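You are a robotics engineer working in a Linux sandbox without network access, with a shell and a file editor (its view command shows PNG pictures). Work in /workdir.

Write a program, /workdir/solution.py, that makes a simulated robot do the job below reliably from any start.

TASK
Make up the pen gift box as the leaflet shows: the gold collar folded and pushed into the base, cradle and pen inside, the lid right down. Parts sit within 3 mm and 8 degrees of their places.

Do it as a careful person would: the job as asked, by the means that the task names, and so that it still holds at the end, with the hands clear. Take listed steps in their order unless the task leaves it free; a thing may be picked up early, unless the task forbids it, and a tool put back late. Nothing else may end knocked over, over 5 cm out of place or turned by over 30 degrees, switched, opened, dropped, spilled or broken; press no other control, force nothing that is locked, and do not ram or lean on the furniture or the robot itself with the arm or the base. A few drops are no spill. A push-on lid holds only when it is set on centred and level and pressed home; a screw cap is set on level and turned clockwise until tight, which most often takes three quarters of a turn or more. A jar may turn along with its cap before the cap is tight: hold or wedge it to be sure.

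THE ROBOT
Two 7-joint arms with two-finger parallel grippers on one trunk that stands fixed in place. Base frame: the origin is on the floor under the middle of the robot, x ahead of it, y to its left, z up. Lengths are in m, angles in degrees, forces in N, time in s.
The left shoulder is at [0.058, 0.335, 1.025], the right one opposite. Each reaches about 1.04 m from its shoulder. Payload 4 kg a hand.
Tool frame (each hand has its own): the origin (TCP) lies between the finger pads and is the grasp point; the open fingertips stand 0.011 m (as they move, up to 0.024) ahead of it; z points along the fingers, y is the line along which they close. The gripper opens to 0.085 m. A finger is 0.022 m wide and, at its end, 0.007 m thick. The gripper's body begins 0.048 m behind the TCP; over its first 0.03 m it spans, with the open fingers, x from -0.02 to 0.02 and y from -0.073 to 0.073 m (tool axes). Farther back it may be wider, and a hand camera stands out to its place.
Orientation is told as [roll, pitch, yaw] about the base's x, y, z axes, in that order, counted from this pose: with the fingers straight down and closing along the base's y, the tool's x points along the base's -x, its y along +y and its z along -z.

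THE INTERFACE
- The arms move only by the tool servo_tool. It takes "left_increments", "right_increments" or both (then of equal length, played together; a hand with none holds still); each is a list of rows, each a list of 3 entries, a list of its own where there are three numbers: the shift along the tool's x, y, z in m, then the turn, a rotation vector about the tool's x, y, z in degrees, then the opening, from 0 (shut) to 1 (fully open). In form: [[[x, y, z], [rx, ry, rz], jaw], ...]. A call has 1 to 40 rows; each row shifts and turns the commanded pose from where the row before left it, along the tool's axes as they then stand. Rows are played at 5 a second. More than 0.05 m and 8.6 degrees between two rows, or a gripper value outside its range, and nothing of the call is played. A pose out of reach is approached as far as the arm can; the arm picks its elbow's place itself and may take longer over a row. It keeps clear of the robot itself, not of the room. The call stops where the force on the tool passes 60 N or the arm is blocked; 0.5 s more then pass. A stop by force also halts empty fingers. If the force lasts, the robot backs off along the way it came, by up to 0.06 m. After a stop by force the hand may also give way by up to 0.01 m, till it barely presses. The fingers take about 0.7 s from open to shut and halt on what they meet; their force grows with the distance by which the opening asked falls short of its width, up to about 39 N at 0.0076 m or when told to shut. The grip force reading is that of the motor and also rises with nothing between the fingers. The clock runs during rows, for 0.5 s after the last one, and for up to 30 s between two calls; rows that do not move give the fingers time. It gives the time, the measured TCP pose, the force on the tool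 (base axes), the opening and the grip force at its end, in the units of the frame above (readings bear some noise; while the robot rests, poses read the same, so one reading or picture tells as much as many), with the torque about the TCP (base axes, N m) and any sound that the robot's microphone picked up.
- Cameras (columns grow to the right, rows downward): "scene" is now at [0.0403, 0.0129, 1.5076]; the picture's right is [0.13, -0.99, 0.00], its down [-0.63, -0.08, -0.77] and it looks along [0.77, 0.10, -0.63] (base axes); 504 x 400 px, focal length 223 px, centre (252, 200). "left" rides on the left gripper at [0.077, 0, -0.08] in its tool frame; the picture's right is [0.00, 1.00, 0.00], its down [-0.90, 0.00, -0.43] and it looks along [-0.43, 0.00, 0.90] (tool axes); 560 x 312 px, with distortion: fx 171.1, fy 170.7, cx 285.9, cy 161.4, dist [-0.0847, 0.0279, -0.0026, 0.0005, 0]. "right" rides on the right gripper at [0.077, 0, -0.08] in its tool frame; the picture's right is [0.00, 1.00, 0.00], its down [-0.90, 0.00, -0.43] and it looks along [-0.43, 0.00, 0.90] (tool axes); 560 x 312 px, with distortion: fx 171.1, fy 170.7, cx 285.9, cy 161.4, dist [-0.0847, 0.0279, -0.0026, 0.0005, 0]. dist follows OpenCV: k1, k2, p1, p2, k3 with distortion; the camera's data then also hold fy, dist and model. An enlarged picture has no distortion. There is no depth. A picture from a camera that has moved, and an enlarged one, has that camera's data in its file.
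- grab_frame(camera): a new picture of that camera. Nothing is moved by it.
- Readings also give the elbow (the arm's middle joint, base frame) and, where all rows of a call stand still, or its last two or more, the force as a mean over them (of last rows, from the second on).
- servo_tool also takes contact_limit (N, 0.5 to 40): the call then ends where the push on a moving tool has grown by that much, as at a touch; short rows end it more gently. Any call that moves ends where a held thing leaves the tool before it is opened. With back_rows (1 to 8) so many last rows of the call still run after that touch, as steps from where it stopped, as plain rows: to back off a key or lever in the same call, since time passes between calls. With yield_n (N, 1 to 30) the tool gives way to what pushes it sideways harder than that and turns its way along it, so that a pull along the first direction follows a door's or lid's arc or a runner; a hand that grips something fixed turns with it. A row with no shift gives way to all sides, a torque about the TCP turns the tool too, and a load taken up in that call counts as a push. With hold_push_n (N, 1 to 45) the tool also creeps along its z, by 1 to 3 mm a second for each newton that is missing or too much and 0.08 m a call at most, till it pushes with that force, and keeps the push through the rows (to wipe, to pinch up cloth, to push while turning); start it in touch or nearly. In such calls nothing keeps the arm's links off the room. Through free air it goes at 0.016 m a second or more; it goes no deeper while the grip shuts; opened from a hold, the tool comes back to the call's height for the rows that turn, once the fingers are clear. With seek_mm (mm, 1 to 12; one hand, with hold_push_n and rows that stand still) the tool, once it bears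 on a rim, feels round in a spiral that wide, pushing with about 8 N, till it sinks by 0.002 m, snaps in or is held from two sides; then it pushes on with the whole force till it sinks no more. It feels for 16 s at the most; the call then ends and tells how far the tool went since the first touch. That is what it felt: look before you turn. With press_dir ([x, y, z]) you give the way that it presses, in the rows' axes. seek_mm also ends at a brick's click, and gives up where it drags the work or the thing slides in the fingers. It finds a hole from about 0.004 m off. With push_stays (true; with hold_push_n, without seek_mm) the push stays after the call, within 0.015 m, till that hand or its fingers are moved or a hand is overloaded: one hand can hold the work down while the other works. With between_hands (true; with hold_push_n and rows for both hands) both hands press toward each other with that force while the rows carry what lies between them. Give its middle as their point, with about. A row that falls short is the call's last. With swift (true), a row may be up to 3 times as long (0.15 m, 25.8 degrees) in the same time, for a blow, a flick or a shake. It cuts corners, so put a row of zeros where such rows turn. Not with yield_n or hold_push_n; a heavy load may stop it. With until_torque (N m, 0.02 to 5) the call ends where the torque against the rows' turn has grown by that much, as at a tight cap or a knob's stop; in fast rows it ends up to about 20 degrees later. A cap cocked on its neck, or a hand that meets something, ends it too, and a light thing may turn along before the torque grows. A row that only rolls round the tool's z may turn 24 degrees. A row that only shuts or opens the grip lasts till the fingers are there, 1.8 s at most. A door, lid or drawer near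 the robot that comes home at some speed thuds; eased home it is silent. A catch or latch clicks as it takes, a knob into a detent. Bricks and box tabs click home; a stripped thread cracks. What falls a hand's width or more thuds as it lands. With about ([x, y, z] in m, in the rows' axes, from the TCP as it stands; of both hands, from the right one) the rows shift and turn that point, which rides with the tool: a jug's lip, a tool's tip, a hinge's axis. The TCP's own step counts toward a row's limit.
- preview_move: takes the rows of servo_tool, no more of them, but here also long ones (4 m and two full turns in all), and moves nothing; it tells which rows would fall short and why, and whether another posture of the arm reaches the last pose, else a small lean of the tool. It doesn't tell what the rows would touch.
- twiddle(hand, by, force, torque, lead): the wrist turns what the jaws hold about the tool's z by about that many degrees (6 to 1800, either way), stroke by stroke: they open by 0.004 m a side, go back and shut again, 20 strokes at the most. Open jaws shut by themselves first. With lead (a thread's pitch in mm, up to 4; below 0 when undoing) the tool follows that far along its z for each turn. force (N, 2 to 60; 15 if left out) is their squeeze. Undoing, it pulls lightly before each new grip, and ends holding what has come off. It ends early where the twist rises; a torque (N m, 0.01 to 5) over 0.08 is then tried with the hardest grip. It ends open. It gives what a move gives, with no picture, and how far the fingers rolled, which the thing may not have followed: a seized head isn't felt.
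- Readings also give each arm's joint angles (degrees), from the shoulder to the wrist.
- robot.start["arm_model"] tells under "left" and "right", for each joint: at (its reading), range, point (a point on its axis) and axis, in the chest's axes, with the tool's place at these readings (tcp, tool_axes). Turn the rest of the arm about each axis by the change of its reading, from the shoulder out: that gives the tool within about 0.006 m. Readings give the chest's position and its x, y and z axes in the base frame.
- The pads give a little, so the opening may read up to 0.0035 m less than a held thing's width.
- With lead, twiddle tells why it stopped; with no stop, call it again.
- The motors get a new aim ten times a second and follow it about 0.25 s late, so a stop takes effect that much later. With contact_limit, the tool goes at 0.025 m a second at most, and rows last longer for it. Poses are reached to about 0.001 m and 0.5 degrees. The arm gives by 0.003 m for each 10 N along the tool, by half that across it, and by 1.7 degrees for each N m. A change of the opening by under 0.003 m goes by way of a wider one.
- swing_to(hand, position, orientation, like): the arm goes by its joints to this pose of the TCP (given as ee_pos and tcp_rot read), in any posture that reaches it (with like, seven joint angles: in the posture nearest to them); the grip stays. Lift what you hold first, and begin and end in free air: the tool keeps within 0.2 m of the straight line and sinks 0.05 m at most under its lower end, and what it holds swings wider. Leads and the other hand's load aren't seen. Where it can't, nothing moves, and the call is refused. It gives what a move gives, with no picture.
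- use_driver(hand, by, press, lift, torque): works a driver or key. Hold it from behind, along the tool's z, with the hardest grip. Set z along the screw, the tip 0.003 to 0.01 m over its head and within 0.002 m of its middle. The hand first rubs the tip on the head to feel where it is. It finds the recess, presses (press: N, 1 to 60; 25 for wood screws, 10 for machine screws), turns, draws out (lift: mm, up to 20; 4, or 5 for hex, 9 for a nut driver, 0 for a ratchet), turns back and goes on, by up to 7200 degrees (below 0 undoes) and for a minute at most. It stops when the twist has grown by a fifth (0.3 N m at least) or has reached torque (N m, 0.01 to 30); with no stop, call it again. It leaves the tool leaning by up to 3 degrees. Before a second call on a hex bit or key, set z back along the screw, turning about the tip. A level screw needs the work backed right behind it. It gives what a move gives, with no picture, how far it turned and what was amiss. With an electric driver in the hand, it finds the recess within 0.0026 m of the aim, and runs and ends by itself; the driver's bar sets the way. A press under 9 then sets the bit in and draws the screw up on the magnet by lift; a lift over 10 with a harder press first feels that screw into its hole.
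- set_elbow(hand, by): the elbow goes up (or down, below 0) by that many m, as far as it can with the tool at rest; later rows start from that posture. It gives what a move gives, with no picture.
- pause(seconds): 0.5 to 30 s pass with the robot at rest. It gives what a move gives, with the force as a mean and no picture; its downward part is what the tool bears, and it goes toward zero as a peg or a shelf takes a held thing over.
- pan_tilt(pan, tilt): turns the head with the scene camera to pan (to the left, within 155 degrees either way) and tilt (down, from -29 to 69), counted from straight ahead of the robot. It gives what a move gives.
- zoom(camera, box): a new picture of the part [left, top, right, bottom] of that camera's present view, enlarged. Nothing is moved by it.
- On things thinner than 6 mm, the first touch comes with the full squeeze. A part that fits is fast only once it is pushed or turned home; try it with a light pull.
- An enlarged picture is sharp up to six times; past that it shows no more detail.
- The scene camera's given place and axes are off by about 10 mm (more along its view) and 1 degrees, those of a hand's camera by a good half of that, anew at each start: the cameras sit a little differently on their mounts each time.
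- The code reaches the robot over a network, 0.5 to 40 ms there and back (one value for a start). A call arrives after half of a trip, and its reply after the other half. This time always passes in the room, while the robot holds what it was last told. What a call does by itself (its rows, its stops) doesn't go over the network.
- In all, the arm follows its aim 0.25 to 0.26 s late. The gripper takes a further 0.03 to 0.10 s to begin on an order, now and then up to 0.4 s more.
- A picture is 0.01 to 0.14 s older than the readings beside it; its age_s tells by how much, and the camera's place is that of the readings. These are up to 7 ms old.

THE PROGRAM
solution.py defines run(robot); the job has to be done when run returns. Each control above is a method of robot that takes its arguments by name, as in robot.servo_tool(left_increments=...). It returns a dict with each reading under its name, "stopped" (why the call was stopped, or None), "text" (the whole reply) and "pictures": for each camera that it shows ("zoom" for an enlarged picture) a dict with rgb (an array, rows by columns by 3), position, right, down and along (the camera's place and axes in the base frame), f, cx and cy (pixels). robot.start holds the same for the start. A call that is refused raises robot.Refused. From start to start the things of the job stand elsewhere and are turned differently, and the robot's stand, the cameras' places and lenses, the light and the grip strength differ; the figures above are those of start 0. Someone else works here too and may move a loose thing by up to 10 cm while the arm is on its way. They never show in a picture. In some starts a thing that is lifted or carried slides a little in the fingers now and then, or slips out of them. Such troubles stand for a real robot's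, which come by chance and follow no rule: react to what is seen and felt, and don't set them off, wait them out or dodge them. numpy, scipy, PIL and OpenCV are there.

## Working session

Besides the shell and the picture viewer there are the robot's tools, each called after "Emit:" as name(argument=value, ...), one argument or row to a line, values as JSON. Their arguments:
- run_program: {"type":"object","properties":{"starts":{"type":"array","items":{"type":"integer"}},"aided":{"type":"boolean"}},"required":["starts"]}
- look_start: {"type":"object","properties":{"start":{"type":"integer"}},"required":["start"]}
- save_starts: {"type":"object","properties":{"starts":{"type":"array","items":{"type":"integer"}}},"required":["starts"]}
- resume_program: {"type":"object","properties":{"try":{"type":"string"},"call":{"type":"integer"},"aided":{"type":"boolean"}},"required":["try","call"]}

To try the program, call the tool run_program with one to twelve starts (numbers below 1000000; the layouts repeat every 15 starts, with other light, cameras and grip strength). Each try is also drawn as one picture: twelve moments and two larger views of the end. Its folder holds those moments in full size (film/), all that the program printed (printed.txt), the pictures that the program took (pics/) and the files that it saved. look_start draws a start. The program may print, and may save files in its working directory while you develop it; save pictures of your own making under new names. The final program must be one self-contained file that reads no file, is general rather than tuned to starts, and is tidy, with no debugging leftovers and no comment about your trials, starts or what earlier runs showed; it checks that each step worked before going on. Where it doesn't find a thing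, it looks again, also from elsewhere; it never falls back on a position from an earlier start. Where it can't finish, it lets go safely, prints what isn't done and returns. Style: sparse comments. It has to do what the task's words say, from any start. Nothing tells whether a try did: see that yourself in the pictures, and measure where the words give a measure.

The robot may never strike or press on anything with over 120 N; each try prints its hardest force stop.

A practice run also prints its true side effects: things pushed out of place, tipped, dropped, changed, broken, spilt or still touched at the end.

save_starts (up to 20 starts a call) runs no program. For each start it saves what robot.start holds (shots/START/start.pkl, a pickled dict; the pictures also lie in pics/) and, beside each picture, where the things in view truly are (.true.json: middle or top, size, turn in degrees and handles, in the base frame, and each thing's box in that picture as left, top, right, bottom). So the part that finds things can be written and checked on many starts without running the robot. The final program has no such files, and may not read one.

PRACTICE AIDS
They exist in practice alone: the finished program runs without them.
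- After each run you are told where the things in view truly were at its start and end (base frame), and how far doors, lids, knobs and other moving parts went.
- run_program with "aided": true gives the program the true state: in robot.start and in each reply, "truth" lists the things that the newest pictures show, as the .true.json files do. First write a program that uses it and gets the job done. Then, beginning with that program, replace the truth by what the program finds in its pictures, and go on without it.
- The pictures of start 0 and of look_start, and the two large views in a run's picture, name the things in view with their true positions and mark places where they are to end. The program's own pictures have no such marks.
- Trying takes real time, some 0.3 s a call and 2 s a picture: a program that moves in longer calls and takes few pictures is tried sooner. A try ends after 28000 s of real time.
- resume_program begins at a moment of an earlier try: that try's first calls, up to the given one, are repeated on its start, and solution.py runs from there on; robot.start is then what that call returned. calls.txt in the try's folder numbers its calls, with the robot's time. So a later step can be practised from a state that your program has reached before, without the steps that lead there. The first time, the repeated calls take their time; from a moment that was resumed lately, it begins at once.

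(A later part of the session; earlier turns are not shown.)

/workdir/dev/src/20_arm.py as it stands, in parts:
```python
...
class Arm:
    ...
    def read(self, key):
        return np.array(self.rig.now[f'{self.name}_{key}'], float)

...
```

Emit:
run_program(
  starts=[39,38,35,37,40,41],
  aided=true,
)

```text
start 39: the program ran to its end; ended at 453 s after 361 calls; force stops 0; side effects: none; picture: runs/047_start39/film.png
truly, at the start (base frame, m): pen box base middle [0.82, -0.001, 0.752], turned 59.0 degrees; gold card collar middle [0.665, 0.096, 0.753], turned -103.0 degrees; velvet pen cradle middle [0.786, 0.313, 0.751], turned 30.0 degrees; lacquer pen middle [0.609, -0.125, 0.75], turned -170.0 degrees; pen box lid middle [0.781, -0.239, 0.75], turned 72.0 degrees; gold card collar front wall middle [0.624, 0.106, 0.753], turned to -0.0 degrees (shut 90.0, open 0.0); gold card collar left wall middle [0.688, 0.192, 0.753], turned to -0.0 degrees (shut 90.0, open 0.0); pen rest middle [0.635, -0.108, 0.745], turned -91.0 degrees; gold card collar back wall middle [0.706, 0.086, 0.753], turned to -0.0 degrees (shut 90.0, open 0.0); gold card collar right wall middle [0.642, 0.0, 0.753], turned to -0.0 degrees (shut 90.0, open 0.0)
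truly, at the end (base frame, m): pen box base middle [0.573, -0.258, 0.752], turned 89.0 degrees; gold card collar middle [0.574, -0.257, 0.744], turned -91.0 degrees; velvet pen cradle middle [0.574, -0.257, 0.755], turned -91.0 degrees; lacquer pen middle [0.574, -0.257, 0.767], turned -91.0 degrees; pen box lid middle [0.573, -0.258, 0.774], turned 89.0 degrees; gold card collar right wall middle [0.572, -0.34, 0.76], turned to 88.3 degrees (shut 90.0, open 0.0); gold card collar front wall middle [0.548, -0.257, 0.76], turned to 88.1 degrees (shut 90.0, open 0.0); gold card collar back wall middle [0.599, -0.258, 0.76], turned to 89.8 degrees (shut 90.0, open 0.0); gold card collar left wall middle [0.575, -0.175, 0.76], turned to 89.9 degrees (shut 90.0, open 0.0)
truly, parts that move: gold card collar front wall turns from 90 (shut) to 0 (open) degrees: -0 at the start, -0 to 89.6 on the way, 88.1 at the end; gold card collar left wall turns from 90 (shut) to 0 (open) degrees: -0 at the start, -4.9 to 90.4 on the way, 89.9 at the end; gold card collar back wall turns from 90 (shut) to 0 (open) degrees: -0 at the start, -0.6 to 91 on the way, 89.8 at the end; gold card collar right wall turns from 90 (shut) to 0 (open) degrees: -0 at the start, -4.2 to 102.1 on the way, 88.3 at the end
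The gift box is made up.

start 38: the program ran to its end; ended at 512 s after 396 calls; force stops 0; side effects: none; picture: runs/047_start38/film.png
truly, at the start (base frame, m): pen box base middle [0.752, -0.098, 0.752], turned -95.0 degrees; gold card collar middle [0.636, -0.107, 0.753], turned -99.0 degrees; velvet pen cradle middle [0.67, 0.209, 0.751], turned -86.0 degrees; lacquer pen middle [0.71, -0.32, 0.746], turned 76.0 degrees; pen box lid middle [0.821, -0.39, 0.75], turned 94.0 degrees; gold card collar right wall middle [0.621, -0.205, 0.753], turned to -0.0 degrees (shut 90.0, open 0.0); pen rest middle [0.65, -0.3, 0.745], turned -90.0 degrees; gold card collar front wall middle [0.595, -0.101, 0.753], turned to -0.0 degrees (shut 90.0, open 0.0); gold card collar back wall middle [0.677, -0.113, 0.753], turned to -0.0 degrees (shut 90.0, open 0.0); gold card collar left wall middle [0.651, -0.009, 0.753], turned to -0.0 degrees (shut 90.0, open 0.0)
truly, at the end (base frame, m): pen box base middle [0.593, 0.12, 0.752], turned -91.0 degrees; gold card collar middle [0.593, 0.12, 0.744], turned -91.0 degrees; velvet pen cradle middle [0.593, 0.119, 0.755], turned -91.0 degrees; lacquer pen middle [0.593, 0.12, 0.767], turned 89.0 degrees; pen box lid middle [0.593, 0.12, 0.774], turned -91.0 degrees; pen rest middle [0.65, -0.3, 0.745], turned -90.0 degrees; gold card collar left wall middle [0.595, 0.203, 0.76], turned to 89.4 degrees (shut 90.0, open 0.0)
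truly, parts that move: gold card collar right wall turns from 90 (shut) to 0 (open) degrees: -0 at the start, -4.3 to 96.6 on the way, 88.8 at the end; gold card collar front wall turns from 90 (shut) to 0 (open) degrees: -0 at the start, -0 to 89.6 on the way, 88.6 at the end; gold card collar back wall turns from 90 (shut) to 0 (open) degrees: -0 at the start, -0 to 89.9 on the way, 89.4 at the end; gold card collar left wall turns from 90 (shut) to 0 (open) degrees: -0 at the start, -4.4 to 90.8 on the way, 89.4 at the end
The gift box is made up.

start 35: the program ran to its end; ended at 552 s after 424 calls; force stops 0; side effects: none; picture: runs/047_start35/film.png
truly, at the start (base frame, m): pen box base middle [0.812, 0.073, 0.752], turned -173.0 degrees; gold card collar middle [0.641, 0.072, 0.753], turned -89.0 degrees; velvet pen cradle middle [0.723, 0.323, 0.751], turned -127.0 degrees; lacquer pen middle [0.542, -0.189, 0.746], turned 88.0 degrees; pen box lid middle [0.835, -0.244, 0.75], turned 94.0 degrees; gold card collar left wall middle [0.64, 0.171, 0.753], turned to -0.0 degrees (shut 90.0, open 0.0); pen rest middle [0.618, -0.127, 0.745], turned -78.0 degrees; gold card collar right wall middle [0.642, -0.026, 0.753], turned to -0.0 degrees (shut 90.0, open 0.0); gold card collar front wall middle [0.599, 0.072, 0.753], turned to -0.0 degrees (shut 90.0, open 0.0); gold card collar back wall middle [0.683, 0.073, 0.753], turned to -0.0 degrees (shut 90.0, open 0.0)
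truly, at the end (base frame, m): pen box base middle [0.708, -0.103, 0.752], turned -75.0 degrees; gold card collar middle [0.709, -0.104, 0.744], turned -75.0 degrees; velvet pen cradle middle [0.708, -0.103, 0.755], turned 105.0 degrees; lacquer pen middle [0.708, -0.103, 0.767], turned 105.0 degrees; pen box lid middle [0.708, -0.102, 0.774], turned 105.0 degrees
truly, parts that move: gold card collar left wall turns from 90 (shut) to 0 (open) degrees: -0 at the start, -4.3 to 87.8 on the way, 86.8 at the end; gold card collar right wall turns from 90 (shut) to 0 (open) degrees: -0 at the start, -4 to 100.6 on the way, 92.1 at the end; gold card collar front wall turns from 90 (shut) to 0 (open) degrees: -0 at the start, -0 to 89.9 on the way, 88.2 at the end; gold card collar back wall turns from 90 (shut) to 0 (open) degrees: -0 at the start, -0.3 to 90.2 on the way, 89.7 at the end
The gift box is made up.

start 37: the program ran to its end; ended at 468 s after 374 calls; force stops 0; side effects: none; picture: runs/047_start37/film.png
truly, at the start (base frame, m): pen box base middle [0.783, 0.039, 0.752], turned -86.0 degrees; gold card collar middle [0.637, -0.064, 0.753], turned -80.0 degrees; velvet pen cradle middle [0.756, 0.229, 0.751], turned -119.0 degrees; lacquer pen middle [0.594, -0.321, 0.749], turned -17.0 degrees; pen box lid middle [0.843, -0.19, 0.75], turned -99.0 degrees; gold card collar left wall middle [0.62, 0.033, 0.753], turned to -0.0 degrees (shut 90.0, open 0.0); gold card collar front wall middle [0.596, -0.071, 0.753], turned to -0.0 degrees (shut 90.0, open 0.0); gold card collar back wall middle [0.679, -0.056, 0.753], turned to -0.0 degrees (shut 90.0, open 0.0); gold card collar right wall middle [0.655, -0.161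, 0.753], turned to -0.0 degrees (shut 90.0, open 0.0); pen rest middle [0.634, -0.32, 0.745], turned -82.0 degrees
truly, at the end (base frame, m): pen box base middle [0.582, 0.163, 0.752], turned -90.0 degrees; gold card collar middle [0.583, 0.163, 0.744], turned -90.0 degrees; velvet pen cradle middle [0.582, 0.162, 0.755], turned 89.0 degrees; lacquer pen middle [0.582, 0.162, 0.767], turned 89.0 degrees; pen box lid middle [0.582, 0.163, 0.774], turned -90.0 degrees; pen rest middle [0.634, -0.32, 0.745], turned -82.0 degrees; gold card collar left wall middle [0.583, 0.245, 0.76], turned to 89.9 degrees (shut 90.0, open 0.0); gold card collar front wall middle [0.557, 0.163, 0.76], turned to 88.2 degrees (shut 90.0, open 0.0); gold card collar back wall middle [0.608, 0.163, 0.76], turned to 89.7 degrees (shut 90.0, open 0.0)
truly, parts that move: gold card collar left wall turns from 90 (shut) to 0 (open) degrees: -0 at the start, -4.1 to 96.2 on the way, 89.9 at the end; gold card collar front wall turns from 90 (shut) to 0 (open) degrees: -0 at the start, -0 to 89.6 on the way, 88.2 at the end; gold card collar back wall turns from 90 (shut) to 0 (open) degrees: -0 at the start, -0 to 90.3 on the way, 89.7 at the end; gold card collar right wall turns from 90 (shut) to 0 (open) degrees: -0 at the start, -4.6 to 89.1 on the way, 88.2 at the end
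The gift box is made up.

start 40: the program ran to its end; ended at 438 s after 335 calls; force stops 0; side effects: none; picture: runs/047_start40/film.png
truly, at the start (base frame, m): pen box base middle [0.839, 0.035, 0.752], turned 93.0 degrees; gold card collar middle [0.667, 0.004, 0.753], turned -80.0 degrees; velvet pen cradle middle [0.628, 0.212, 0.751], turned 38.0 degrees; lacquer pen middle [0.608, -0.293, 0.746], turned -47.0 degrees; pen box lid middle [0.788, -0.258, 0.75], turned 150.0 degrees; pen rest middle [0.65, -0.2, 0.745], turned -90.0 degrees; gold card collar right wall middle [0.685, -0.093, 0.753], turned to -0.0 degrees (shut 90.0, open 0.0); gold card collar front wall middle [0.626, -0.004, 0.753], turned to -0.0 degrees (shut 90.0, open 0.0); gold card collar left wall middle [0.65, 0.101, 0.753], turned to -0.0 degrees (shut 90.0, open 0.0); gold card collar back wall middle [0.708, 0.011, 0.753], turned to -0.0 degrees (shut 90.0, open 0.0)
truly, at the end (base frame, m): pen box base middle [0.574, -0.14, 0.752], turned 91.0 degrees; gold card collar middle [0.574, -0.14, 0.744], turned -89.0 degrees; velvet pen cradle middle [0.575, -0.139, 0.755], turned -89.0 degrees; lacquer pen middle [0.575, -0.14, 0.767], turned 91.0 degrees; pen box lid middle [0.575, -0.139, 0.774], turned -89.0 degrees; gold card collar right wall middle [0.576, -0.222, 0.76], turned to 91.2 degrees (shut 90.0, open 0.0); pen rest middle [0.65, -0.2, 0.745], turned -90.0 degrees; gold card collar front wall middle [0.549, -0.141, 0.76], turned to 89.7 degrees (shut 90.0, open 0.0)
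truly, parts that move: gold card collar right wall turns from 90 (shut) to 0 (open) degrees: -0 at the start, -4.7 to 91.7 on the way, 91.2 at the end; gold card collar front wall turns from 90 (shut) to 0 (open) degrees: -0 at the start, -0 to 89.8 on the way, 89.7 at the end; gold card collar left wall turns from 90 (shut) to 0 (open) degrees: -0 at the start, -3.7 to 96 on the way, 87.3 at the end; gold card collar back wall turns from 90 (shut) to 0 (open) degrees: -0 at the start, -0.5 to 88.9 on the way, 88.3 at the end
The gift box is made up.

start 41: the program ran to its end; ended at 451 s after 357 calls; force stops 0; side effects: none; picture: runs/047_start41/film.png
truly, at the start (base frame, m): pen box base middle [0.81, 0.165, 0.752], turned 12.0 degrees; gold card collar middle [0.626, 0.116, 0.753], turned -110.0 degrees; velvet pen cradle middle [0.741, 0.269, 0.751], turned -179.0 degrees; lacquer pen middle [0.623, -0.018, 0.746], turned 10.0 degrees; pen box lid middle [0.759, -0.014, 0.75], turned 76.0 degrees; pen rest middle [0.65, -0.15, 0.745], turned -90.0 degrees; gold card collar right wall middle [0.593, 0.023, 0.753], turned to -0.0 degrees (shut 90.0, open 0.0); gold card collar front wall middle [0.587, 0.13, 0.753], turned to -0.0 degrees (shut 90.0, open 0.0); gold card collar left wall middle [0.659, 0.209, 0.753], turned to -0.0 degrees (shut 90.0, open 0.0); gold card collar back wall middle [0.665, 0.102, 0.753], turned to -0.0 degrees (shut 90.0, open 0.0)
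truly, at the end (base frame, m): pen box base middle [0.573, -0.21, 0.752], turned -90.0 degrees; gold card collar middle [0.573, -0.209, 0.744], turned -90.0 degrees; velvet pen cradle middle [0.573, -0.209, 0.755], turned 91.0 degrees; lacquer pen middle [0.573, -0.209, 0.767], turned 91.0 degrees; pen box lid middle [0.573, -0.21, 0.774], turned 90.0 degrees; gold card collar right wall middle [0.573, -0.292, 0.76], turned to 87.8 degrees (shut 90.0, open 0.0); gold card collar front wall middle [0.547, -0.21, 0.76], turned to 89.8 degrees (shut 90.0, open 0.0); gold card collar back wall middle [0.599, -0.209, 0.76], turned to 88.1 degrees (shut 90.0, open 0.0)
truly, parts that move: gold card collar right wall turns from 90 (shut) to 0 (open) degrees: -0 at the start, -3.7 to 97.2 on the way, 87.8 at the end; gold card collar front wall turns from 90 (shut) to 0 (open) degrees: -0 at the start, -0 to 90 on the way, 89.8 at the end; gold card collar left wall turns from 90 (shut) to 0 (open) degrees: -0 at the start, -4.5 to 91.4 on the way, 90.4 at the end; gold card collar back wall turns from 90 (shut) to 0 (open) degrees: -0 at the start, -0.3 to 88.7 on the way, 88.1 at the end
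The gift box is made up.
```

```bash
cd /workdir; cat > dev/lidstat.py <<'EOF'
import sys, glob, re, numpy as np
np.set_printoptions(precision=1, suppress=True)
for d in sorted(d for p in sys.argv[1:] for d in glob.glob(f'/workdir/runs/{p}*')):
    try: L = open(d+'/log.txt').read().split('\n')
    except OSError: continue
    out = []
    for i, l in enumerate(L):
        if 'poised lid' in l:
            E = []
            for m in L[i+1:]:
                if ' ease ' not in m: break
                E.append([float(x) for x in re.findall(r'-?\d+\.\d*', m[m.index('ease'):])])
            E = np.array(E); k = E[:, 8].argmax(); c = np.argmax(E[:, 8] > 2)
            out.append('lid n%d F%.0f at z%.1f first %s yaw %.1f T%s end %.1f' % (len(E), E[k, 8], E[k, 2], E[c, :3], E[c, 5], (E[k, 9:11]/E[k, 8]*1e3).round(), E[-1, 2]))
        if 'cradle down' in l: out.append('cr' + l[l.index('['  , 5):l.index(']', 16)+1])
        if 'on rim' in l: out.append('rim %.1f' % (float(l.split()[4])*1e3))
        if 'SLIDE' in l: out.append('slide-' + l.split('SLIDE')[1].split('[')[0].split()[-1])
        if 'MOVED' in l: out.append('MOVED-' + l.split('MOVED')[1].split('[')[0].split()[-1])
        if 'SETBACK' in l: out.append('SETBACK')
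    print(d.split('/')[-1], ' '.join(out))
EOF
python3 dev/lidstat.py 047
```

```text
047_start35 rim 1.1 cr[0.62 0.96 0.94] lid n9 F6 at z10.3 first [-0.1 -0.1 10.2] yaw 0.1 T[10. 11.] end -0.6
047_start37 rim 0.7 cr[-0.06 -0.18  1.33] lid n10 F5 at z10.8 first [-0.1 -0.1 11. ] yaw -0.2 T[12. 13.] end 0.1
047_start38 slide-collar rim 1.4 cr[-0.55 -0.72  1.11] lid n12 F6 at z10.2 first [ 0.2 -0.4 10.2] yaw -0.0 T[30.  3.] end 0.3
047_start39 rim 1.2 cr[0.02 0.52 0.35] lid n11 F4 at z10.4 first [ 0.1 -0.2 10.4] yaw -0.1 T[18.  8.] end 0.2
047_start40 rim 0.8 cr[ 0.58 -0.16  0.78] MOVED-pen lid n10 F4 at z10.1 first [ 0.   0.1 10.1] yaw 0.0 T[14. 23.] end 0.5
047_start41 rim 1.6 cr[ 0.31 -0.2  -0.03] lid n9 F4 at z9.9 first [ 0.5 -0.1  9.9] yaw 0.0 T[24. 29.] end 0.4
```

Emit:
run_program(
  starts=[42,43,44,45,46,47,48,49,50,51,52,53],
  aided=true,
)

```text
start 42: the program ran to its end; ended at 491 s after 368 calls; force stops 0; side effects: none; picture: runs/048_start42/film.png
truly, at the start (base frame, m): pen box base middle [0.816, -0.023, 0.752], turned 159.0 degrees; gold card collar middle [0.604, 0.068, 0.753], turned -83.0 degrees; velvet pen cradle middle [0.82, 0.154, 0.751], turned -38.0 degrees; lacquer pen middle [0.592, -0.17, 0.749], turned 154.0 degrees; pen box lid middle [0.758, -0.244, 0.75], turned -67.0 degrees; pen rest middle [0.629, -0.181, 0.745], turned -102.0 degrees; gold card collar right wall middle [0.616, -0.03, 0.753], turned to -0.0 degrees (shut 90.0, open 0.0); gold card collar front wall middle [0.563, 0.063, 0.753], turned to -0.0 degrees (shut 90.0, open 0.0); gold card collar left wall middle [0.593, 0.166, 0.753], turned to -0.0 degrees (shut 90.0, open 0.0); gold card collar back wall middle [0.646, 0.073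, 0.753], turned to -0.0 degrees (shut 90.0, open 0.0)
truly, at the end (base frame, m): pen box base middle [0.699, -0.032, 0.752], turned 90.0 degrees; gold card collar middle [0.7, -0.032, 0.744], turned -90.0 degrees; velvet pen cradle middle [0.7, -0.031, 0.755], turned -90.0 degrees; lacquer pen middle [0.7, -0.032, 0.767], turned 90.0 degrees; pen box lid middle [0.699, -0.031, 0.774], turned 90.0 degrees; pen rest middle [0.629, -0.181, 0.745], turned -102.0 degrees
truly, parts that move: gold card collar right wall turns from 90 (shut) to 0 (open) degrees: -0 at the start, -4.7 to 91.2 on the way, 90.2 at the end; gold card collar front wall turns from 90 (shut) to 0 (open) degrees: -0 at the start, -0 to 90.9 on the way, 88.7 at the end; gold card collar left wall turns from 90 (shut) to 0 (open) degrees: -0 at the start, -3.7 to 96.7 on the way, 88 at the end; gold card collar back wall turns from 90 (shut) to 0 (open) degrees: -0 at the start, -0 to 89.5 on the way, 89.3 at the end
The gift box is made up.

start 43: the program ran to its end; ended at 673 s after 416 calls; force stops 0; side effects: none; picture: runs/048_start43/film.png
truly, at the start (base frame, m): pen box base middle [0.833, 0.131, 0.752], turned -118.0 degrees; gold card collar middle [0.613, 0.1, 0.753], turned -70.0 degrees; velvet pen cradle middle [0.68, 0.367, 0.751], turned 81.0 degrees; lacquer pen middle [0.578, -0.132, 0.746], turned -141.0 degrees; pen box lid middle [0.784, -0.208, 0.75], turned -95.0 degrees; pen rest middle [0.65, -0.15, 0.745], turned -90.0 degrees; gold card collar left wall middle [0.579, 0.192, 0.753], turned to -0.0 degrees (shut 90.0, open 0.0); gold card collar right wall middle [0.648, 0.007, 0.753], turned to -0.0 degrees (shut 90.0,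 open 0.0); gold card collar front wall middle [0.574, 0.085, 0.753], turned to -0.0 degrees (shut 90.0, open 0.0); gold card collar back wall middle [0.652, 0.114, 0.753], turned to -0.0 degrees (shut 90.0, open 0.0)
truly, at the end (base frame, m): pen box base middle [0.619, -0.269, 0.752], turned -60.0 degrees; gold card collar middle [0.614, 0.101, 0.753], turned -69.0 degrees; velvet pen cradle middle [0.68, 0.367, 0.751], turned 81.0 degrees; lacquer pen middle [0.578, -0.132, 0.746], turned -141.0 degrees; pen box lid middle [0.784, -0.208, 0.75], turned -95.0 degrees; gold card collar left wall middle [0.581, 0.187, 0.766], turned to 54.4 degrees (shut 90.0, open 0.0)
truly, parts that move: gold card collar left wall turns from 90 (shut) to 0 (open) degrees: -0 at the start, -3.6 to 100.6 on the way, 54.4 at the end; gold card collar right wall turns from 90 (shut) to 0 (open) degrees: -0 at the start, -4.5 to 61.3 on the way, 56.1 at the end; gold card collar front wall turns from 90 (shut) to 0 (open) degrees: -0 at the start, -0 to 60.2 on the way, 52.7 at the end; gold card collar back wall turns from 90 (shut) to 0 (open) degrees: -0 at the start, -0 to 59.7 on the way, 52.3 at the end
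collar: the base has been moved
collar: the base has been moved
collar: the base has been moved
collar: the base has been moved
collar: the base has been moved
collar: right hand out of reach, approached as far as the arm can
collar: the base has been moved
collar: the base has been moved
Not done: collar, cradle, pen, lid

start 44: the program ran to its end; ended at 457 s after 346 calls; force stops 0; side effects: none; picture: runs/048_start44/film.png
truly, at the start (base frame, m): pen box base middle [0.801, -0.074, 0.752], turned 57.0 degrees; gold card collar middle [0.603, -0.003, 0.753], turned -103.0 degrees; velvet pen cradle middle [0.758, 0.21, 0.751], turned 52.0 degrees; lacquer pen middle [0.592, -0.154, 0.746], turned 13.0 degrees; pen box lid middle [0.872, -0.271, 0.75], turned 23.0 degrees; gold card collar left wall middle [0.625, 0.093, 0.753], turned to -0.0 degrees (shut 90.0, open 0.0); gold card collar front wall middle [0.562, 0.006, 0.753], turned to -0.0 degrees (shut 90.0, open 0.0); gold card collar back wall middle [0.643, -0.013, 0.753], turned to -0.0 degrees (shut 90.0, open 0.0); gold card collar right wall middle [0.58, -0.1, 0.753], turned to -0.0 degrees (shut 90.0, open 0.0); pen rest middle [0.65, -0.25, 0.745], turned -90.0 degrees
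truly, at the end (base frame, m): pen box base middle [0.583, 0.241, 0.752], turned 90.0 degrees; gold card collar middle [0.583, 0.241, 0.744], turned -90.0 degrees; velvet pen cradle middle [0.582, 0.24, 0.755], turned -90.0 degrees; lacquer pen middle [0.582, 0.241, 0.767], turned -90.0 degrees; pen box lid middle [0.583, 0.24, 0.774], turned 90.0 degrees; gold card collar left wall middle [0.583, 0.323, 0.76], turned to 89.7 degrees (shut 90.0, open 0.0); gold card collar front wall middle [0.557, 0.241, 0.76], turned to 89.4 degrees (shut 90.0, open 0.0); gold card collar back wall middle [0.608, 0.241, 0.76], turned to 88.6 degrees (shut 90.0, open 0.0); pen rest middle [0.65, -0.25, 0.745], turned -90.0 degrees; gold card collar right wall middle [0.582, 0.158, 0.76], turned to 88.5 degrees (shut 90.0, open 0.0)
truly, parts that move: gold card collar left wall turns from 90 (shut) to 0 (open) degrees: -0 at the start, -4.5 to 89.8 on the way, 89.7 at the end; gold card collar front wall turns from 90 (shut) to 0 (open) degrees: -0 at the start, -0 to 89.7 on the way, 89.4 at the end; gold card collar back wall turns from 90 (shut) to 0 (open) degrees: -0 at the start, -0.3 to 88.9 on the way, 88.6 at the end; gold card collar right wall turns from 90 (shut) to 0 (open) degrees: -0 at the start, -4.9 to 96.8 on the way, 88.5 at the end
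The gift box is made up.

start 45: the program ran to its end; ended at 862 s after 616 calls; force stops 0; side effects: none; picture: runs/048_start45/film.png
truly, at the start (base frame, m): pen box base middle [0.802, 0.118, 0.752], turned 177.0 degrees; gold card collar middle [0.627, 0.102, 0.753], turned -102.0 degrees; velvet pen cradle middle [0.744, 0.383, 0.751], turned 143.0 degrees; lacquer pen middle [0.565, -0.086, 0.746], turned 129.0 degrees; pen box lid middle [0.849, -0.25, 0.75], turned 36.0 degrees; gold card collar front wall middle [0.586, 0.111, 0.753], turned to -0.0 degrees (shut 90.0, open 0.0); pen rest middle [0.65, -0.2, 0.745], turned -90.0 degrees; gold card collar left wall middle [0.648, 0.198, 0.753], turned to -0.0 degrees (shut 90.0, open 0.0); gold card collar right wall middle [0.605, 0.006, 0.753], turned to -0.0 degrees (shut 90.0, open 0.0); gold card collar back wall middle [0.668, 0.093, 0.753], turned to -0.0 degrees (shut 90.0, open 0.0)
truly, at the end (base frame, m): pen box base middle [0.707, -0.015, 0.752], turned 90.0 degrees; gold card collar middle [0.707, -0.015, 0.744], turned -90.0 degrees; velvet pen cradle middle [0.708, -0.014, 0.755], turned 90.0 degrees; lacquer pen middle [0.708, -0.014, 0.767], turned 90.0 degrees; pen box lid middle [0.707, -0.016, 0.774], turned 90.0 degrees; pen rest middle [0.65, -0.2, 0.745], turned -90.0 degrees
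truly, parts that move: gold card collar front wall turns from 90 (shut) to 0 (open) degrees: -0 at the start, -0 to 90 on the way, 89 at the end; gold card collar left wall turns from 90 (shut) to 0 (open) degrees: -0 at the start, -4.5 to 91.2 on the way, 91 at the end; gold card collar right wall turns from 90 (shut) to 0 (open) degrees: -0 at the start, -4.3 to 101.3 on the way, 87.5 at the end; gold card collar back wall turns from 90 (shut) to 0 (open) degrees: -0 at the start, -0.7 to 89.4 on the way, 89 at the end
cradle: the cradle does not come to rest over the box
cradle: the cradle does not come to rest over the box
The gift box is made up.

start 46: the program ran to its end; ended at 448 s after 357 calls; force stops 0; side effects: none; picture: runs/048_start46/film.png
truly, at the start (base frame, m): pen box base middle [0.817, 0.106, 0.752], turned 122.0 degrees; gold card collar middle [0.658, 0.16, 0.753], turned -80.0 degrees; velvet pen cradle middle [0.771, 0.315, 0.751], turned -175.0 degrees; lacquer pen middle [0.764, -0.237, 0.746], turned -12.0 degrees; pen box lid middle [0.715, -0.032, 0.75], turned 177.0 degrees; gold card collar front wall middle [0.617, 0.153, 0.753], turned to -0.0 degrees (shut 90.0, open 0.0); gold card collar left wall middle [0.641, 0.258, 0.753], turned to -0.0 degrees (shut 90.0, open 0.0); gold card collar back wall middle [0.699, 0.168, 0.753], turned to -0.0 degrees (shut 90.0, open 0.0); gold card collar right wall middle [0.675, 0.063, 0.753], turned to -0.0 degrees (shut 90.0, open 0.0); pen rest middle [0.65, -0.2, 0.745], turned -90.0 degrees
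truly, at the end (base frame, m): pen box base middle [0.568, -0.03, 0.752], turned 90.0 degrees; gold card collar middle [0.568, -0.031, 0.744], turned -90.0 degrees; velvet pen cradle middle [0.567, -0.03, 0.755], turned 90.0 degrees; lacquer pen middle [0.567, -0.031, 0.767], turned 90.0 degrees; pen box lid middle [0.568, -0.03, 0.774], turned 90.0 degrees; pen rest middle [0.65, -0.2, 0.745], turned -90.0 degrees
truly, parts that move: gold card collar front wall turns from 90 (shut) to 0 (open) degrees: -0 at the start, -0 to 89.9 on the way, 89 at the end; gold card collar left wall turns from 90 (shut) to 0 (open) degrees: -0 at the start, -3.7 to 95.8 on the way, 88.1 at the end; gold card collar back wall turns from 90 (shut) to 0 (open) degrees: -0 at the start, -0 to 89.1 on the way, 89 at the end; gold card collar right wall turns from 90 (shut) to 0 (open) degrees: -0 at the start, -4.5 to 92.1 on the way, 90.1 at the end
The gift box is made up.

start 47: the program ran to its end; ended at 494 s after 379 calls; force stops 0; side effects: none; picture: runs/048_start47/film.png
truly, at the start (base frame, m): pen box base middle [0.856, 0.149, 0.752], turned 171.0 degrees; gold card collar middle [0.664, 0.11, 0.753], turned -88.0 degrees; velvet pen cradle middle [0.762, 0.315, 0.751], turned -126.0 degrees; lacquer pen middle [0.657, -0.12, 0.746], turned -118.0 degrees; pen box lid middle [0.848, -0.008, 0.75], turned 45.0 degrees; gold card collar right wall middle [0.668, 0.012, 0.753], turned to -0.0 degrees (shut 90.0, open 0.0); pen rest middle [0.7, -0.15, 0.745], turned -90.0 degrees; gold card collar front wall middle [0.623, 0.109, 0.753], turned to -0.0 degrees (shut 90.0, open 0.0); gold card collar left wall middle [0.661, 0.209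, 0.753], turned to -0.0 degrees (shut 90.0, open 0.0); gold card collar back wall middle [0.706, 0.112, 0.753], turned to -0.0 degrees (shut 90.0, open 0.0)
truly, at the end (base frame, m): pen box base middle [0.619, -0.045, 0.752], turned 75.0 degrees; gold card collar middle [0.619, -0.045, 0.744], turned -105.0 degrees; velvet pen cradle middle [0.619, -0.044, 0.755], turned 75.0 degrees; lacquer pen middle [0.619, -0.044, 0.767], turned -105.0 degrees; pen box lid middle [0.619, -0.044, 0.774], turned 75.0 degrees
truly, parts that move: gold card collar right wall turns from 90 (shut) to 0 (open) degrees: -0 at the start, -4 to 90.1 on the way, 89.8 at the end; gold card collar front wall turns from 90 (shut) to 0 (open) degrees: -0 at the start, -2.9 to 89.1 on the way, 88.8 at the end; gold card collar left wall turns from 90 (shut) to 0 (open) degrees: -0 at the start, -6.8 to 96.4 on the way, 88.3 at the end; gold card collar back wall turns from 90 (shut) to 0 (open) degrees: -0 at the start, -7.9 to 90.3 on the way, 89.2 at the end
The gift box is made up.

start 48: the program ran to its end; ended at 459 s after 352 calls; force stops 0; side effects: none; picture: runs/048_start48/film.png
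truly, at the start (base frame, m): pen box base middle [0.832, 0.013, 0.752], turned 120.0 degrees; gold card collar middle [0.684, -0.04, 0.753], turned -106.0 degrees; velvet pen cradle middle [0.768, 0.297, 0.751], turned 122.0 degrees; lacquer pen middle [0.568, -0.2, 0.751], turned -85.0 degrees; pen box lid middle [0.787, -0.297, 0.75], turned 130.0 degrees; pen rest middle [0.568, -0.2, 0.745], turned -85.0 degrees; gold card collar right wall middle [0.656, -0.135, 0.753], turned to -0.0 degrees (shut 90.0, open 0.0); gold card collar front wall middle [0.644, -0.028, 0.753], turned to -0.0 degrees (shut 90.0, open 0.0); gold card collar back wall middle [0.724, -0.052, 0.753], turned to -0.0 degrees (shut 90.0, open 0.0); gold card collar left wall middle [0.711, 0.055, 0.753], turned to -0.0 degrees (shut 90.0, open 0.0)
truly, at the end (base frame, m): pen box base middle [0.584, 0.046, 0.752], turned 75.0 degrees; gold card collar middle [0.584, 0.046, 0.744], turned -105.0 degrees; velvet pen cradle middle [0.584, 0.046, 0.755], turned 75.0 degrees; lacquer pen middle [0.584, 0.046, 0.767], turned 75.0 degrees; pen box lid middle [0.584, 0.045, 0.774], turned -105.0 degrees; pen rest middle [0.57, -0.2, 0.745], turned -86.0 degrees
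truly, parts that move: gold card collar right wall turns from 90 (shut) to 0 (open) degrees: -0 at the start, -4 to 96.1 on the way, 87.9 at the end; gold card collar front wall turns from 90 (shut) to 0 (open) degrees: -0 at the start, -0 to 89.8 on the way, 89.2 at the end; gold card collar back wall turns from 90 (shut) to 0 (open) degrees: -0 at the start, -0.6 to 89.6 on the way, 88.8 at the end; gold card collar left wall turns from 90 (shut) to 0 (open) degrees: -0 at the start, -4.5 to 91 on the way, 90.3 at the end
The gift box is made up.

start 49: the program ran to its end; ended at 448 s after 352 calls; force stops 0; side effects: none; picture: runs/048_start49/film.png
truly, at the start (base frame, m): pen box base middle [0.816, 0.15, 0.752], turned -13.0 degrees; gold card collar middle [0.65, 0.148, 0.753], turned -86.0 degrees; velvet pen cradle middle [0.737, 0.35, 0.751], turned -135.0 degrees; lacquer pen middle [0.628, -0.245, 0.746], turned -38.0 degrees; pen box lid middle [0.781, -0.044, 0.75], turned 50.0 degrees; pen rest middle [0.63, -0.132, 0.745], turned -104.0 degrees; gold card collar left wall middle [0.642, 0.246, 0.753], turned to -0.0 degrees (shut 90.0, open 0.0); gold card collar front wall middle [0.608, 0.144, 0.753], turned to -0.0 degrees (shut 90.0, open 0.0); gold card collar back wall middle [0.691, 0.151, 0.753], turned to -0.0 degrees (shut 90.0, open 0.0); gold card collar right wall middle [0.657, 0.049, 0.753], turned to -0.0 degrees (shut 90.0, open 0.0)
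truly, at the end (base frame, m): pen box base middle [0.573, -0.031, 0.752], turned -90.0 degrees; gold card collar middle [0.573, -0.031, 0.744], turned -90.0 degrees; velvet pen cradle middle [0.573, -0.031, 0.755], turned 90.0 degrees; lacquer pen middle [0.573, -0.031, 0.767], turned 90.0 degrees; pen box lid middle [0.573, -0.031, 0.774], turned 90.0 degrees
truly, parts that move: gold card collar left wall turns from 90 (shut) to 0 (open) degrees: -0 at the start, -3.5 to 95.9 on the way, 90.2 at the end; gold card collar front wall turns from 90 (shut) to 0 (open) degrees: -0 at the start, -0 to 89.1 on the way, 88.6 at the end; gold card collar back wall turns from 90 (shut) to 0 (open) degrees: -0 at the start, -0.1 to 90.1 on the way, 89.4 at the end; gold card collar right wall turns from 90 (shut) to 0 (open) degrees: -0 at the start, -4.4 to 89.8 on the way, 88 at the end
The gift box is made up.

start 50: the program ran to its end; ended at 336 s after 234 calls; force stops 0; side effects: none; picture: runs/048_start50/film.png
truly, at the start (base frame, m): pen box base middle [0.812, 0.073, 0.752], turned -173.0 degrees; gold card collar middle [0.641, 0.072, 0.753], turned -89.0 degrees; velvet pen cradle middle [0.723, 0.323, 0.751], turned -127.0 degrees; lacquer pen middle [0.542, -0.189, 0.746], turned 88.0 degrees; pen box lid middle [0.835, -0.244, 0.75], turned 94.0 degrees; gold card collar left wall middle [0.64, 0.171, 0.753], turned to -0.0 degrees (shut 90.0, open 0.0); gold card collar front wall middle [0.599, 0.072, 0.753], turned to -0.0 degrees (shut 90.0, open 0.0); gold card collar back wall middle [0.683, 0.073, 0.753], turned to -0.0 degrees (shut 90.0, open 0.0); gold card collar right wall middle [0.642, -0.026, 0.753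], turned to -0.0 degrees (shut 90.0, open 0.0); pen rest middle [0.618, -0.127, 0.745], turned -78.0 degrees
truly, at the end (base frame, m): pen box base middle [0.727, -0.15, 0.752], turned -90.0 degrees; gold card collar middle [0.597, -0.016, 0.749], turned -89.0 degrees; velvet pen cradle middle [0.723, 0.323, 0.751], turned -127.0 degrees; lacquer pen middle [0.542, -0.189, 0.746], turned 88.0 degrees; pen box lid middle [0.835, -0.244, 0.75], turned 94.0 degrees
truly, parts that move: gold card collar left wall turns from 90 (shut) to 0 (open) degrees: -0 at the start, -1.4 to 1.1 on the way, 1 at the end; gold card collar front wall turns from 90 (shut) to 0 (open) degrees: -0 at the start, -0 to 60.3 on the way, 52.2 at the end; gold card collar back wall turns from 90 (shut) to 0 (open) degrees: -0 at the start, -0 to -0 on the way, -0 at the end; gold card collar right wall turns from 90 (shut) to 0 (open) degrees: -0 at the start, -4.3 to -0 on the way, -0.8 at the end
collar: stopped in row 1 (right hand): the held thing left the tool; the commanded pose is now the measured one
collar: the collar does not sit in the fingers
collar: something beside the collar is under the fingers
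collar: something beside the collar is under the fingers
collar: something beside the collar is under the fingers
collar: something beside the collar is under the fingers
collar: something beside the collar is under the fingers
collar: something beside the collar is under the fingers
Not done: collar, cradle, pen, lid

start 51: the program ran to its end; ended at 474 s after 371 calls; force stops 0; side effects: none; picture: runs/048_start51/film.png
truly, at the start (base frame, m): pen box base middle [0.826, 0.268, 0.752], turned -91.0 degrees; gold card collar middle [0.607, 0.186, 0.753], turned -80.0 degrees; velvet pen cradle middle [0.702, 0.377, 0.751], turned -85.0 degrees; lacquer pen middle [0.584, -0.06, 0.746], turned -105.0 degrees; pen box lid middle [0.726, 0.076, 0.75], turned -84.0 degrees; gold card collar left wall middle [0.59, 0.284, 0.753], turned to -0.0 degrees (shut 90.0, open 0.0); gold card collar right wall middle [0.623, 0.089, 0.753], turned to -0.0 degrees (shut 90.0, open 0.0); gold card collar front wall middle [0.565, 0.179, 0.753], turned to -0.0 degrees (shut 90.0, open 0.0); pen rest middle [0.65, -0.1, 0.745], turned -90.0 degrees; gold card collar back wall middle [0.648, 0.194, 0.753], turned to -0.0 degrees (shut 90.0, open 0.0)
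truly, at the end (base frame, m): pen box base middle [0.582, -0.24, 0.752], turned -90.0 degrees; gold card collar middle [0.582, -0.241, 0.744], turned -90.0 degrees; velvet pen cradle middle [0.582, -0.241, 0.755], turned -90.0 degrees; lacquer pen middle [0.582, -0.241, 0.767], turned -90.0 degrees; pen box lid middle [0.582, -0.24, 0.774], turned -90.0 degrees; gold card collar right wall middle [0.582, -0.323, 0.76], turned to 89.7 degrees (shut 90.0, open 0.0); gold card collar front wall middle [0.556, -0.241, 0.76], turned to 88.6 degrees (shut 90.0, open 0.0); gold card collar back wall middle [0.607, -0.24, 0.76], turned to 89.4 degrees (shut 90.0, open 0.0); wooden block middle [0.607, 0.186, 0.746], turned -80.0 degrees; gold card collar left wall middle [0.581, -0.158, 0.76], turned to 88.5 degrees (shut 90.0, open 0.0)
truly, parts that move: gold card collar left wall turns from 90 (shut) to 0 (open) degrees: -0 at the start, -4 to 95.4 on the way, 88.5 at the end; gold card collar right wall turns from 90 (shut) to 0 (open) degrees: -0 at the start, -4.5 to 89.7 on the way, 89.7 at the end; gold card collar front wall turns from 90 (shut) to 0 (open) degrees: -0 at the start, -0 to 89.3 on the way, 88.6 at the end; gold card collar back wall turns from 90 (shut) to 0 (open) degrees: -0 at the start, -0 to 89.6 on the way, 89.4 at the end
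The gift box is made up.

start 52: the program ran to its end; ended at 490 s after 392 calls; force stops 0; side effects: none; picture: runs/048_start52/film.png
truly, at the start (base frame, m): pen box base middle [0.783, 0.039, 0.752], turned -86.0 degrees; gold card collar middle [0.637, -0.064, 0.753], turned -80.0 degrees; velvet pen cradle middle [0.756, 0.229, 0.751], turned -119.0 degrees; lacquer pen middle [0.594, -0.321, 0.749], turned -17.0 degrees; pen box lid middle [0.843, -0.19, 0.75], turned -99.0 degrees; gold card collar right wall middle [0.655, -0.161, 0.753], turned to -0.0 degrees (shut 90.0, open 0.0); gold card collar front wall middle [0.596, -0.071, 0.753], turned to -0.0 degrees (shut 90.0, open 0.0); pen rest middle [0.634, -0.32, 0.745], turned -82.0 degrees; gold card collar back wall middle [0.679, -0.056, 0.753], turned to -0.0 degrees (shut 90.0, open 0.0); gold card collar left wall middle [0.62, 0.033, 0.753], turned to -0.0 degrees (shut 90.0, open 0.0)
truly, at the end (base frame, m): pen box base middle [0.573, 0.166, 0.752], turned -90.0 degrees; gold card collar middle [0.574, 0.166, 0.744], turned -90.0 degrees; velvet pen cradle middle [0.573, 0.167, 0.755], turned 90.0 degrees; lacquer pen middle [0.573, 0.167, 0.767], turned 90.0 degrees; pen box lid middle [0.573, 0.166, 0.774], turned -90.0 degrees; pen rest middle [0.634, -0.32, 0.745], turned -82.0 degrees; gold card collar left wall middle [0.574, 0.248, 0.76], turned to 89.4 degrees (shut 90.0, open 0.0); gold card collar front wall middle [0.548, 0.166, 0.76], turned to 88.1 degrees (shut 90.0, open 0.0); gold card collar back wall middle [0.599, 0.166, 0.76], turned to 89.8 degrees (shut 90.0, open 0.0)
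truly, parts that move: gold card collar right wall turns from 90 (shut) to 0 (open) degrees: -0 at the start, -4.4 to 90.6 on the way, 89.1 at the end; gold card collar front wall turns from 90 (shut) to 0 (open) degrees: -0 at the start, -0 to 89.3 on the way, 88.1 at the end; gold card collar back wall turns from 90 (shut) to 0 (open) degrees: -0 at the start, -0 to 90.6 on the way, 89.8 at the end; gold card collar left wall turns from 90 (shut) to 0 (open) degrees: -0 at the start, -3.7 to 96.4 on the way, 89.4 at the end
The gift box is made up.

start 53: the program ran to its end; ended at 469 s after 376 calls; force stops 0; side effects: none; picture: runs/048_start53/film.png
truly, at the start (base frame, m): pen box base middle [0.752, -0.098, 0.752], turned -95.0 degrees; gold card collar middle [0.636, -0.107, 0.753], turned -99.0 degrees; velvet pen cradle middle [0.67, 0.209, 0.751], turned -86.0 degrees; lacquer pen middle [0.71, -0.32, 0.746], turned 76.0 degrees; pen box lid middle [0.821, -0.39, 0.75], turned 94.0 degrees; gold card collar right wall middle [0.621, -0.205, 0.753], turned to -0.0 degrees (shut 90.0, open 0.0); pen rest middle [0.65, -0.3, 0.745], turned -90.0 degrees; gold card collar left wall middle [0.651, -0.009, 0.753], turned to -0.0 degrees (shut 90.0, open 0.0); gold card collar front wall middle [0.595, -0.101, 0.753], turned to -0.0 degrees (shut 90.0, open 0.0); gold card collar back wall middle [0.677, -0.113, 0.753], turned to -0.0 degrees (shut 90.0, open 0.0)
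truly, at the end (base frame, m): pen box base middle [0.581, 0.113, 0.752], turned -89.0 degrees; gold card collar middle [0.581, 0.112, 0.744], turned -89.0 degrees; velvet pen cradle middle [0.581, 0.113, 0.755], turned -89.0 degrees; lacquer pen middle [0.581, 0.112, 0.767], turned 91.0 degrees; pen box lid middle [0.581, 0.114, 0.774], turned -89.0 degrees; pen rest middle [0.65, -0.3, 0.745], turned -90.0 degrees; gold card collar left wall middle [0.58, 0.195, 0.76], turned to 86.8 degrees (shut 90.0, open 0.0)
truly, parts that move: gold card collar right wall turns from 90 (shut) to 0 (open) degrees: -0 at the start, -4.5 to 92.7 on the way, 92 at the end; gold card collar left wall turns from 90 (shut) to 0 (open) degrees: -0 at the start, -3.7 to 95.4 on the way, 86.8 at the end; gold card collar front wall turns from 90 (shut) to 0 (open) degrees: -0 at the start, -0 to 89.5 on the way, 89.2 at the end; gold card collar back wall turns from 90 (shut) to 0 (open) degrees: -0 at the start, -2 to 89.7 on the way, 88.8 at the end
The gift box is made up.
```

```bash
cd /workdir; python3 dev/lidstat.py 048; echo; grep -E "stands|SETBACK|spot|aim|base " runs/048_start43/log.txt | cut -c1-150 | sed -n 2,26p; echo; sed -n '/===== cradle/,$p' runs/048_start45/log.txt | grep -E "stands|SETBACK|held|aim| box " | cut -c1-170 | head -22
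```

```text
048_start42 rim 0.4 slide-base cr[ 1.27 -0.65  1.93] MOVED-pen lid n9 F3 at z10.4 first [ 0.4  0.5 10.9] yaw 0.2 T[-53.   3.] end -0.4
048_start43 slide-base SETBACK SETBACK slide-collar SETBACK slide-collar SETBACK SETBACK slide-collar SETBACK slide-collar SETBACK SETBACK slide-collar
048_start44 rim 1.0 cr[0.81 0.01 0.26] lid n11 F3 at z10.4 first [-0.1  0.  10.5] yaw 0.0 T[6. 6.] end -0.5
048_start45 rim 0.9 SETBACK SETBACK MOVED-cradle cr[ 0.94 -0.78 -0.02] lid n10 F3 at z10.9 first [ 0.4 -0.1 11. ] yaw -0.0 T[18. 24.] end -0.2
048_start46 rim 0.6 cr[-0.46  0.26  0.45] lid n12 F3 at z11.6 first [-0.2 -0.1 11.6] yaw 0.1 T[38. 22.] end 0.2
048_start47 slide-base slide-collar rim 0.4 cr[ 0.59 -0.35  0.46] MOVED-pen lid n9 F4 at z10.3 first [ 0.4 -0.3 10.3] yaw 0.1 T[ 8. 12.] end 0.3
048_start48 rim 1.1 cr[-0.23 -0.38  1.2 ] MOVED-pen lid n11 F6 at z9.7 first [ 0.7  0.2 10.2] yaw -0.2 T[ 0. 19.] end -0.5
048_start49 rim 1.5 cr[ 0.53 -0.1   0.53] lid n10 F4 at z10.4 first [ 0.2  0.5 10.4] yaw 0.2 T[20. 10.] end -0.3
048_start50 SETBACK slide-collar SETBACK SETBACK SETBACK SETBACK SETBACK SETBACK SETBACK
048_start51 rim 0.7 cr[0.12 0.05 0.57] lid n9 F6 at z10.2 first [ 0.2 -0.2 10.6] yaw 0.1 T[36.  2.] end 0.0
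048_start52 rim 0.7 cr[-0.06  0.3   2.07] MOVED-pen lid n12 F4 at z10.9 first [ 0.  -0.2 11.5] yaw -0.3 T[ 0. 27.] end -0.1
048_start53 rim 0.9 cr[0.4  0.48 0.65] lid n11 F3 at z11.3 first [ 0.1 -0.4 11.3] yaw -0.0 T[69. 12.] end 0.4

[42 67s] #2 base  scene [833.7 130.3 740.3] tilt [-0.  0.]  m [1.] err [ 0.7 -0.7  0.3] yaw -0.5
[42 67s] spot base [ 619.   -270.    740.27] 120.0 score 0.0125
[45 78s] #8 base  right [834.1 131.1 740.3] tilt [ 0. -0.]  m [1.] err [1.1 0.1 0.3] yaw 0.2
[48 80s] #9 base  right [834.  131.  740.3] tilt [-0. -0.]  m [1.   0.95] err [ 1.  -0.   0.3] yaw 0.1
[48 80s] grip base 3.8109 gap 0.072 tilt 42.0 at [-20.56   0.    26.33] None
[55 90s] grasp right base width 0.0579 force 24.1 [0.3 0.2 0.3] [-0.15 -0.7   0.67]
[58 92s] #10 base held right [833.5 130.  799.7] tilt [0.  0.3]  m [0.99] err [ 0.6 -0.  -0.3] yaw -0.1 t0
[59 96s] SLIDE pen box base [ 5.2 -0.2 25.2] -> [-0.   0.3 29.3] tilt 3 z 0.805 w 0.0579 prepare>shift>put_down>travel
[61 96s] #11 base held right [ 621.8 -272.1  795.1] tilt [-3.6 -0.1]  m [0.88] err [ 0.4 -0.5  2.1] yaw 0.2 t4
[70 110s] #12 base  right [ 619.3 -269.2  740.3] tilt [ 0. -0.]  m [0.99] err [ 0.3 -0.2  0.3] yaw 0.5
[73 113s] #13 base  right [ 619.6 -269.1  740.3] tilt [-0. -0.]  m [0.99 1.  ] err [ 0.6 -0.1  0.3] yaw 0.5
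[74 113s] aim 1.0 [ 0.08  0.62 -3.81 -0.08 -0.   -0.28]
[149 223s] stands 0.6087 [-0.37 -0.22  0.  ] -0.3721
[154 225s] stands 0.3714 [-0.15 -0.11  0.  ] -0.2707
[154 225s] SETBACK the base has been moved at work:1730 > collar_step:1593 > set_tray:1545
[166 253s] stands 0.9818 [-0.05 -0.8   0.  ] -0.041
[188 287s] stands 0.7303 [-0.44 -0.25  0.  ] -0.4138
[193 289s] stands 0.3529 [0.08 0.12 0.  ] 0.0032
[193 289s] SETBACK the base has been moved at work:1730 > collar_step:1593 > set_tray:1545
[205 318s] stands 0.9828 [-0.01 -0.68  0.  ] -0.0807
[231 356s] stands 0.9294 [-0.08 -0.03  0.  ] -0.1016
[236 358s] stands 0.3649 [-0.52 -0.27  0.  ] -0.4898
[236 358s] SETBACK the base has been moved at work:1730 > collar_step:1593 > set_tray:1545
[249 393s] stands 1.0 [-0.08 -0.65  0.  ] -0.1425
[274 429s] stands 0.8118 [-0.19 -0.08  0.  ] -0.1614

[179 270s] stands 0.974 [-0.85 -1.42  0.  ] 0.0668
[179 270s] spot box [709.   -15.   740.03] 90.0 score 0.0217
[182 276s] #28 box  right [746.6 -43.8 740.1] tilt [-0.  0.] [87.5 87.7 87.9 88.4  0.3  0.4] m [0.91] err [0.6 0.2 0.1] yaw -0.2
[185 279s] #29 box  right [746.8 -43.8 740.1] tilt [-0.  0.] [87.5 87.6 87.7 88.3  0.4  0.4] m [0.9  0.96] err [0.8 0.2 0.1] yaw -0.1
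[185 279s] grip box 2.2238 gap 0.072 tilt 25.0 at [-5.41  0.   26.69] None
[190 288s] grasp right box width 0.0583 force 20.8 [ 0.5 -0.9  3.3] [ 1.05 -0.75  0.26]
[193 290s] #30 box held right [748.8 -41.6 798.4] tilt [-0.5  0.2] [87.8 87.6 87.6 88.3  0.3  0.4] m [0.92] err [-0.1  0.5 -0.6] yaw 0.0 t0
[196 292s] #31 box held right [709.2 -14.2 799.2] tilt [ 0.2 -0.1] [88.  87.4 87.6 88.3  0.2  0.5] m [0.92] err [ 0.2  0.7 -0.8] yaw 0.1 t1
[206 305s] #32 box  right [708.7 -16.  740. ] tilt [-0.  0.] [87.9 87.2 87.8 88.5  0.2  0.4] m [0.95] err [ 0.7  0.  -0. ] yaw 0.2
[209 309s] #33 box  right [708.7 -16.  740. ] tilt [-0. -0.] [88.  87.2 87.8 88.7  0.1  0.6] m [0.95 0.97] err [0.7 0.  0. ] yaw 0.2
[210 309s] aim 0.7097 [ 0.62  0.74 -4.86  0.02  0.03 -0.13]
[226 332s] #36 cradle held left [742.1 383.  800.9] tilt [ 0.5 -0.1]  m [0.95] err [ 0.1 -0.1 -0.1] yaw -0.5 t0
[229 336s] stands 0.729 [-1.45 -1.34  0.  ] -0.9838
[230 336s] #37 cradle held left [708.  -18.9 798.2] tilt [0.8 0.2]  m [0.64 0.84] err [ 0.1 -1.   0.2] yaw 0.3 t0
[233 340s] stands 0.7871 [-1.43 -2.35  0.  ] -1.1078
[237 348s] #38 box  right [708.6 -16.1 740. ] tilt [0. 0.] [88.1 87.2 87.9 88.8  0.1  0.6] m [0.95] err [ 0.6 -0.1  0. ] yaw 0.2
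[240 352s] #39 box  right [708.7 -16.1 740.1] tilt [ 0. -0.] [88.1 87.2 87.9 88.9  0.1  0.8] m [0.95 0.97] err [ 0.7 -0.1  0.1] yaw 0.2
[241 352s] aim 0.6807 [ 0.5  -0.02 -2.18 -0.   -0.01  0.02]
[246 361s] stands 0.6352 [-0.18 -3.13  0.  ] -0.022
[250 368s] #40 box  right [708.6 -16.2 740. ] tilt [0. 0.] [88.2 87.2 87.9 88.9  0.1  0.7] m [0.95] err [ 0.6 -0.2  0. ] yaw 0.2
[253 372s] #41 box  right [708.7 -16.1 740. ] tilt [ 0. -0.] [88.2 87.2 87.9 88.9  0.2  0.7] m [0.94 0.97] err [ 0.7 -0.1  0. ] yaw 0.2
[254 372s] aim 0.6885 [ 0.4  -0.08 -0.71 -0.01 -0.03  0.01]
```

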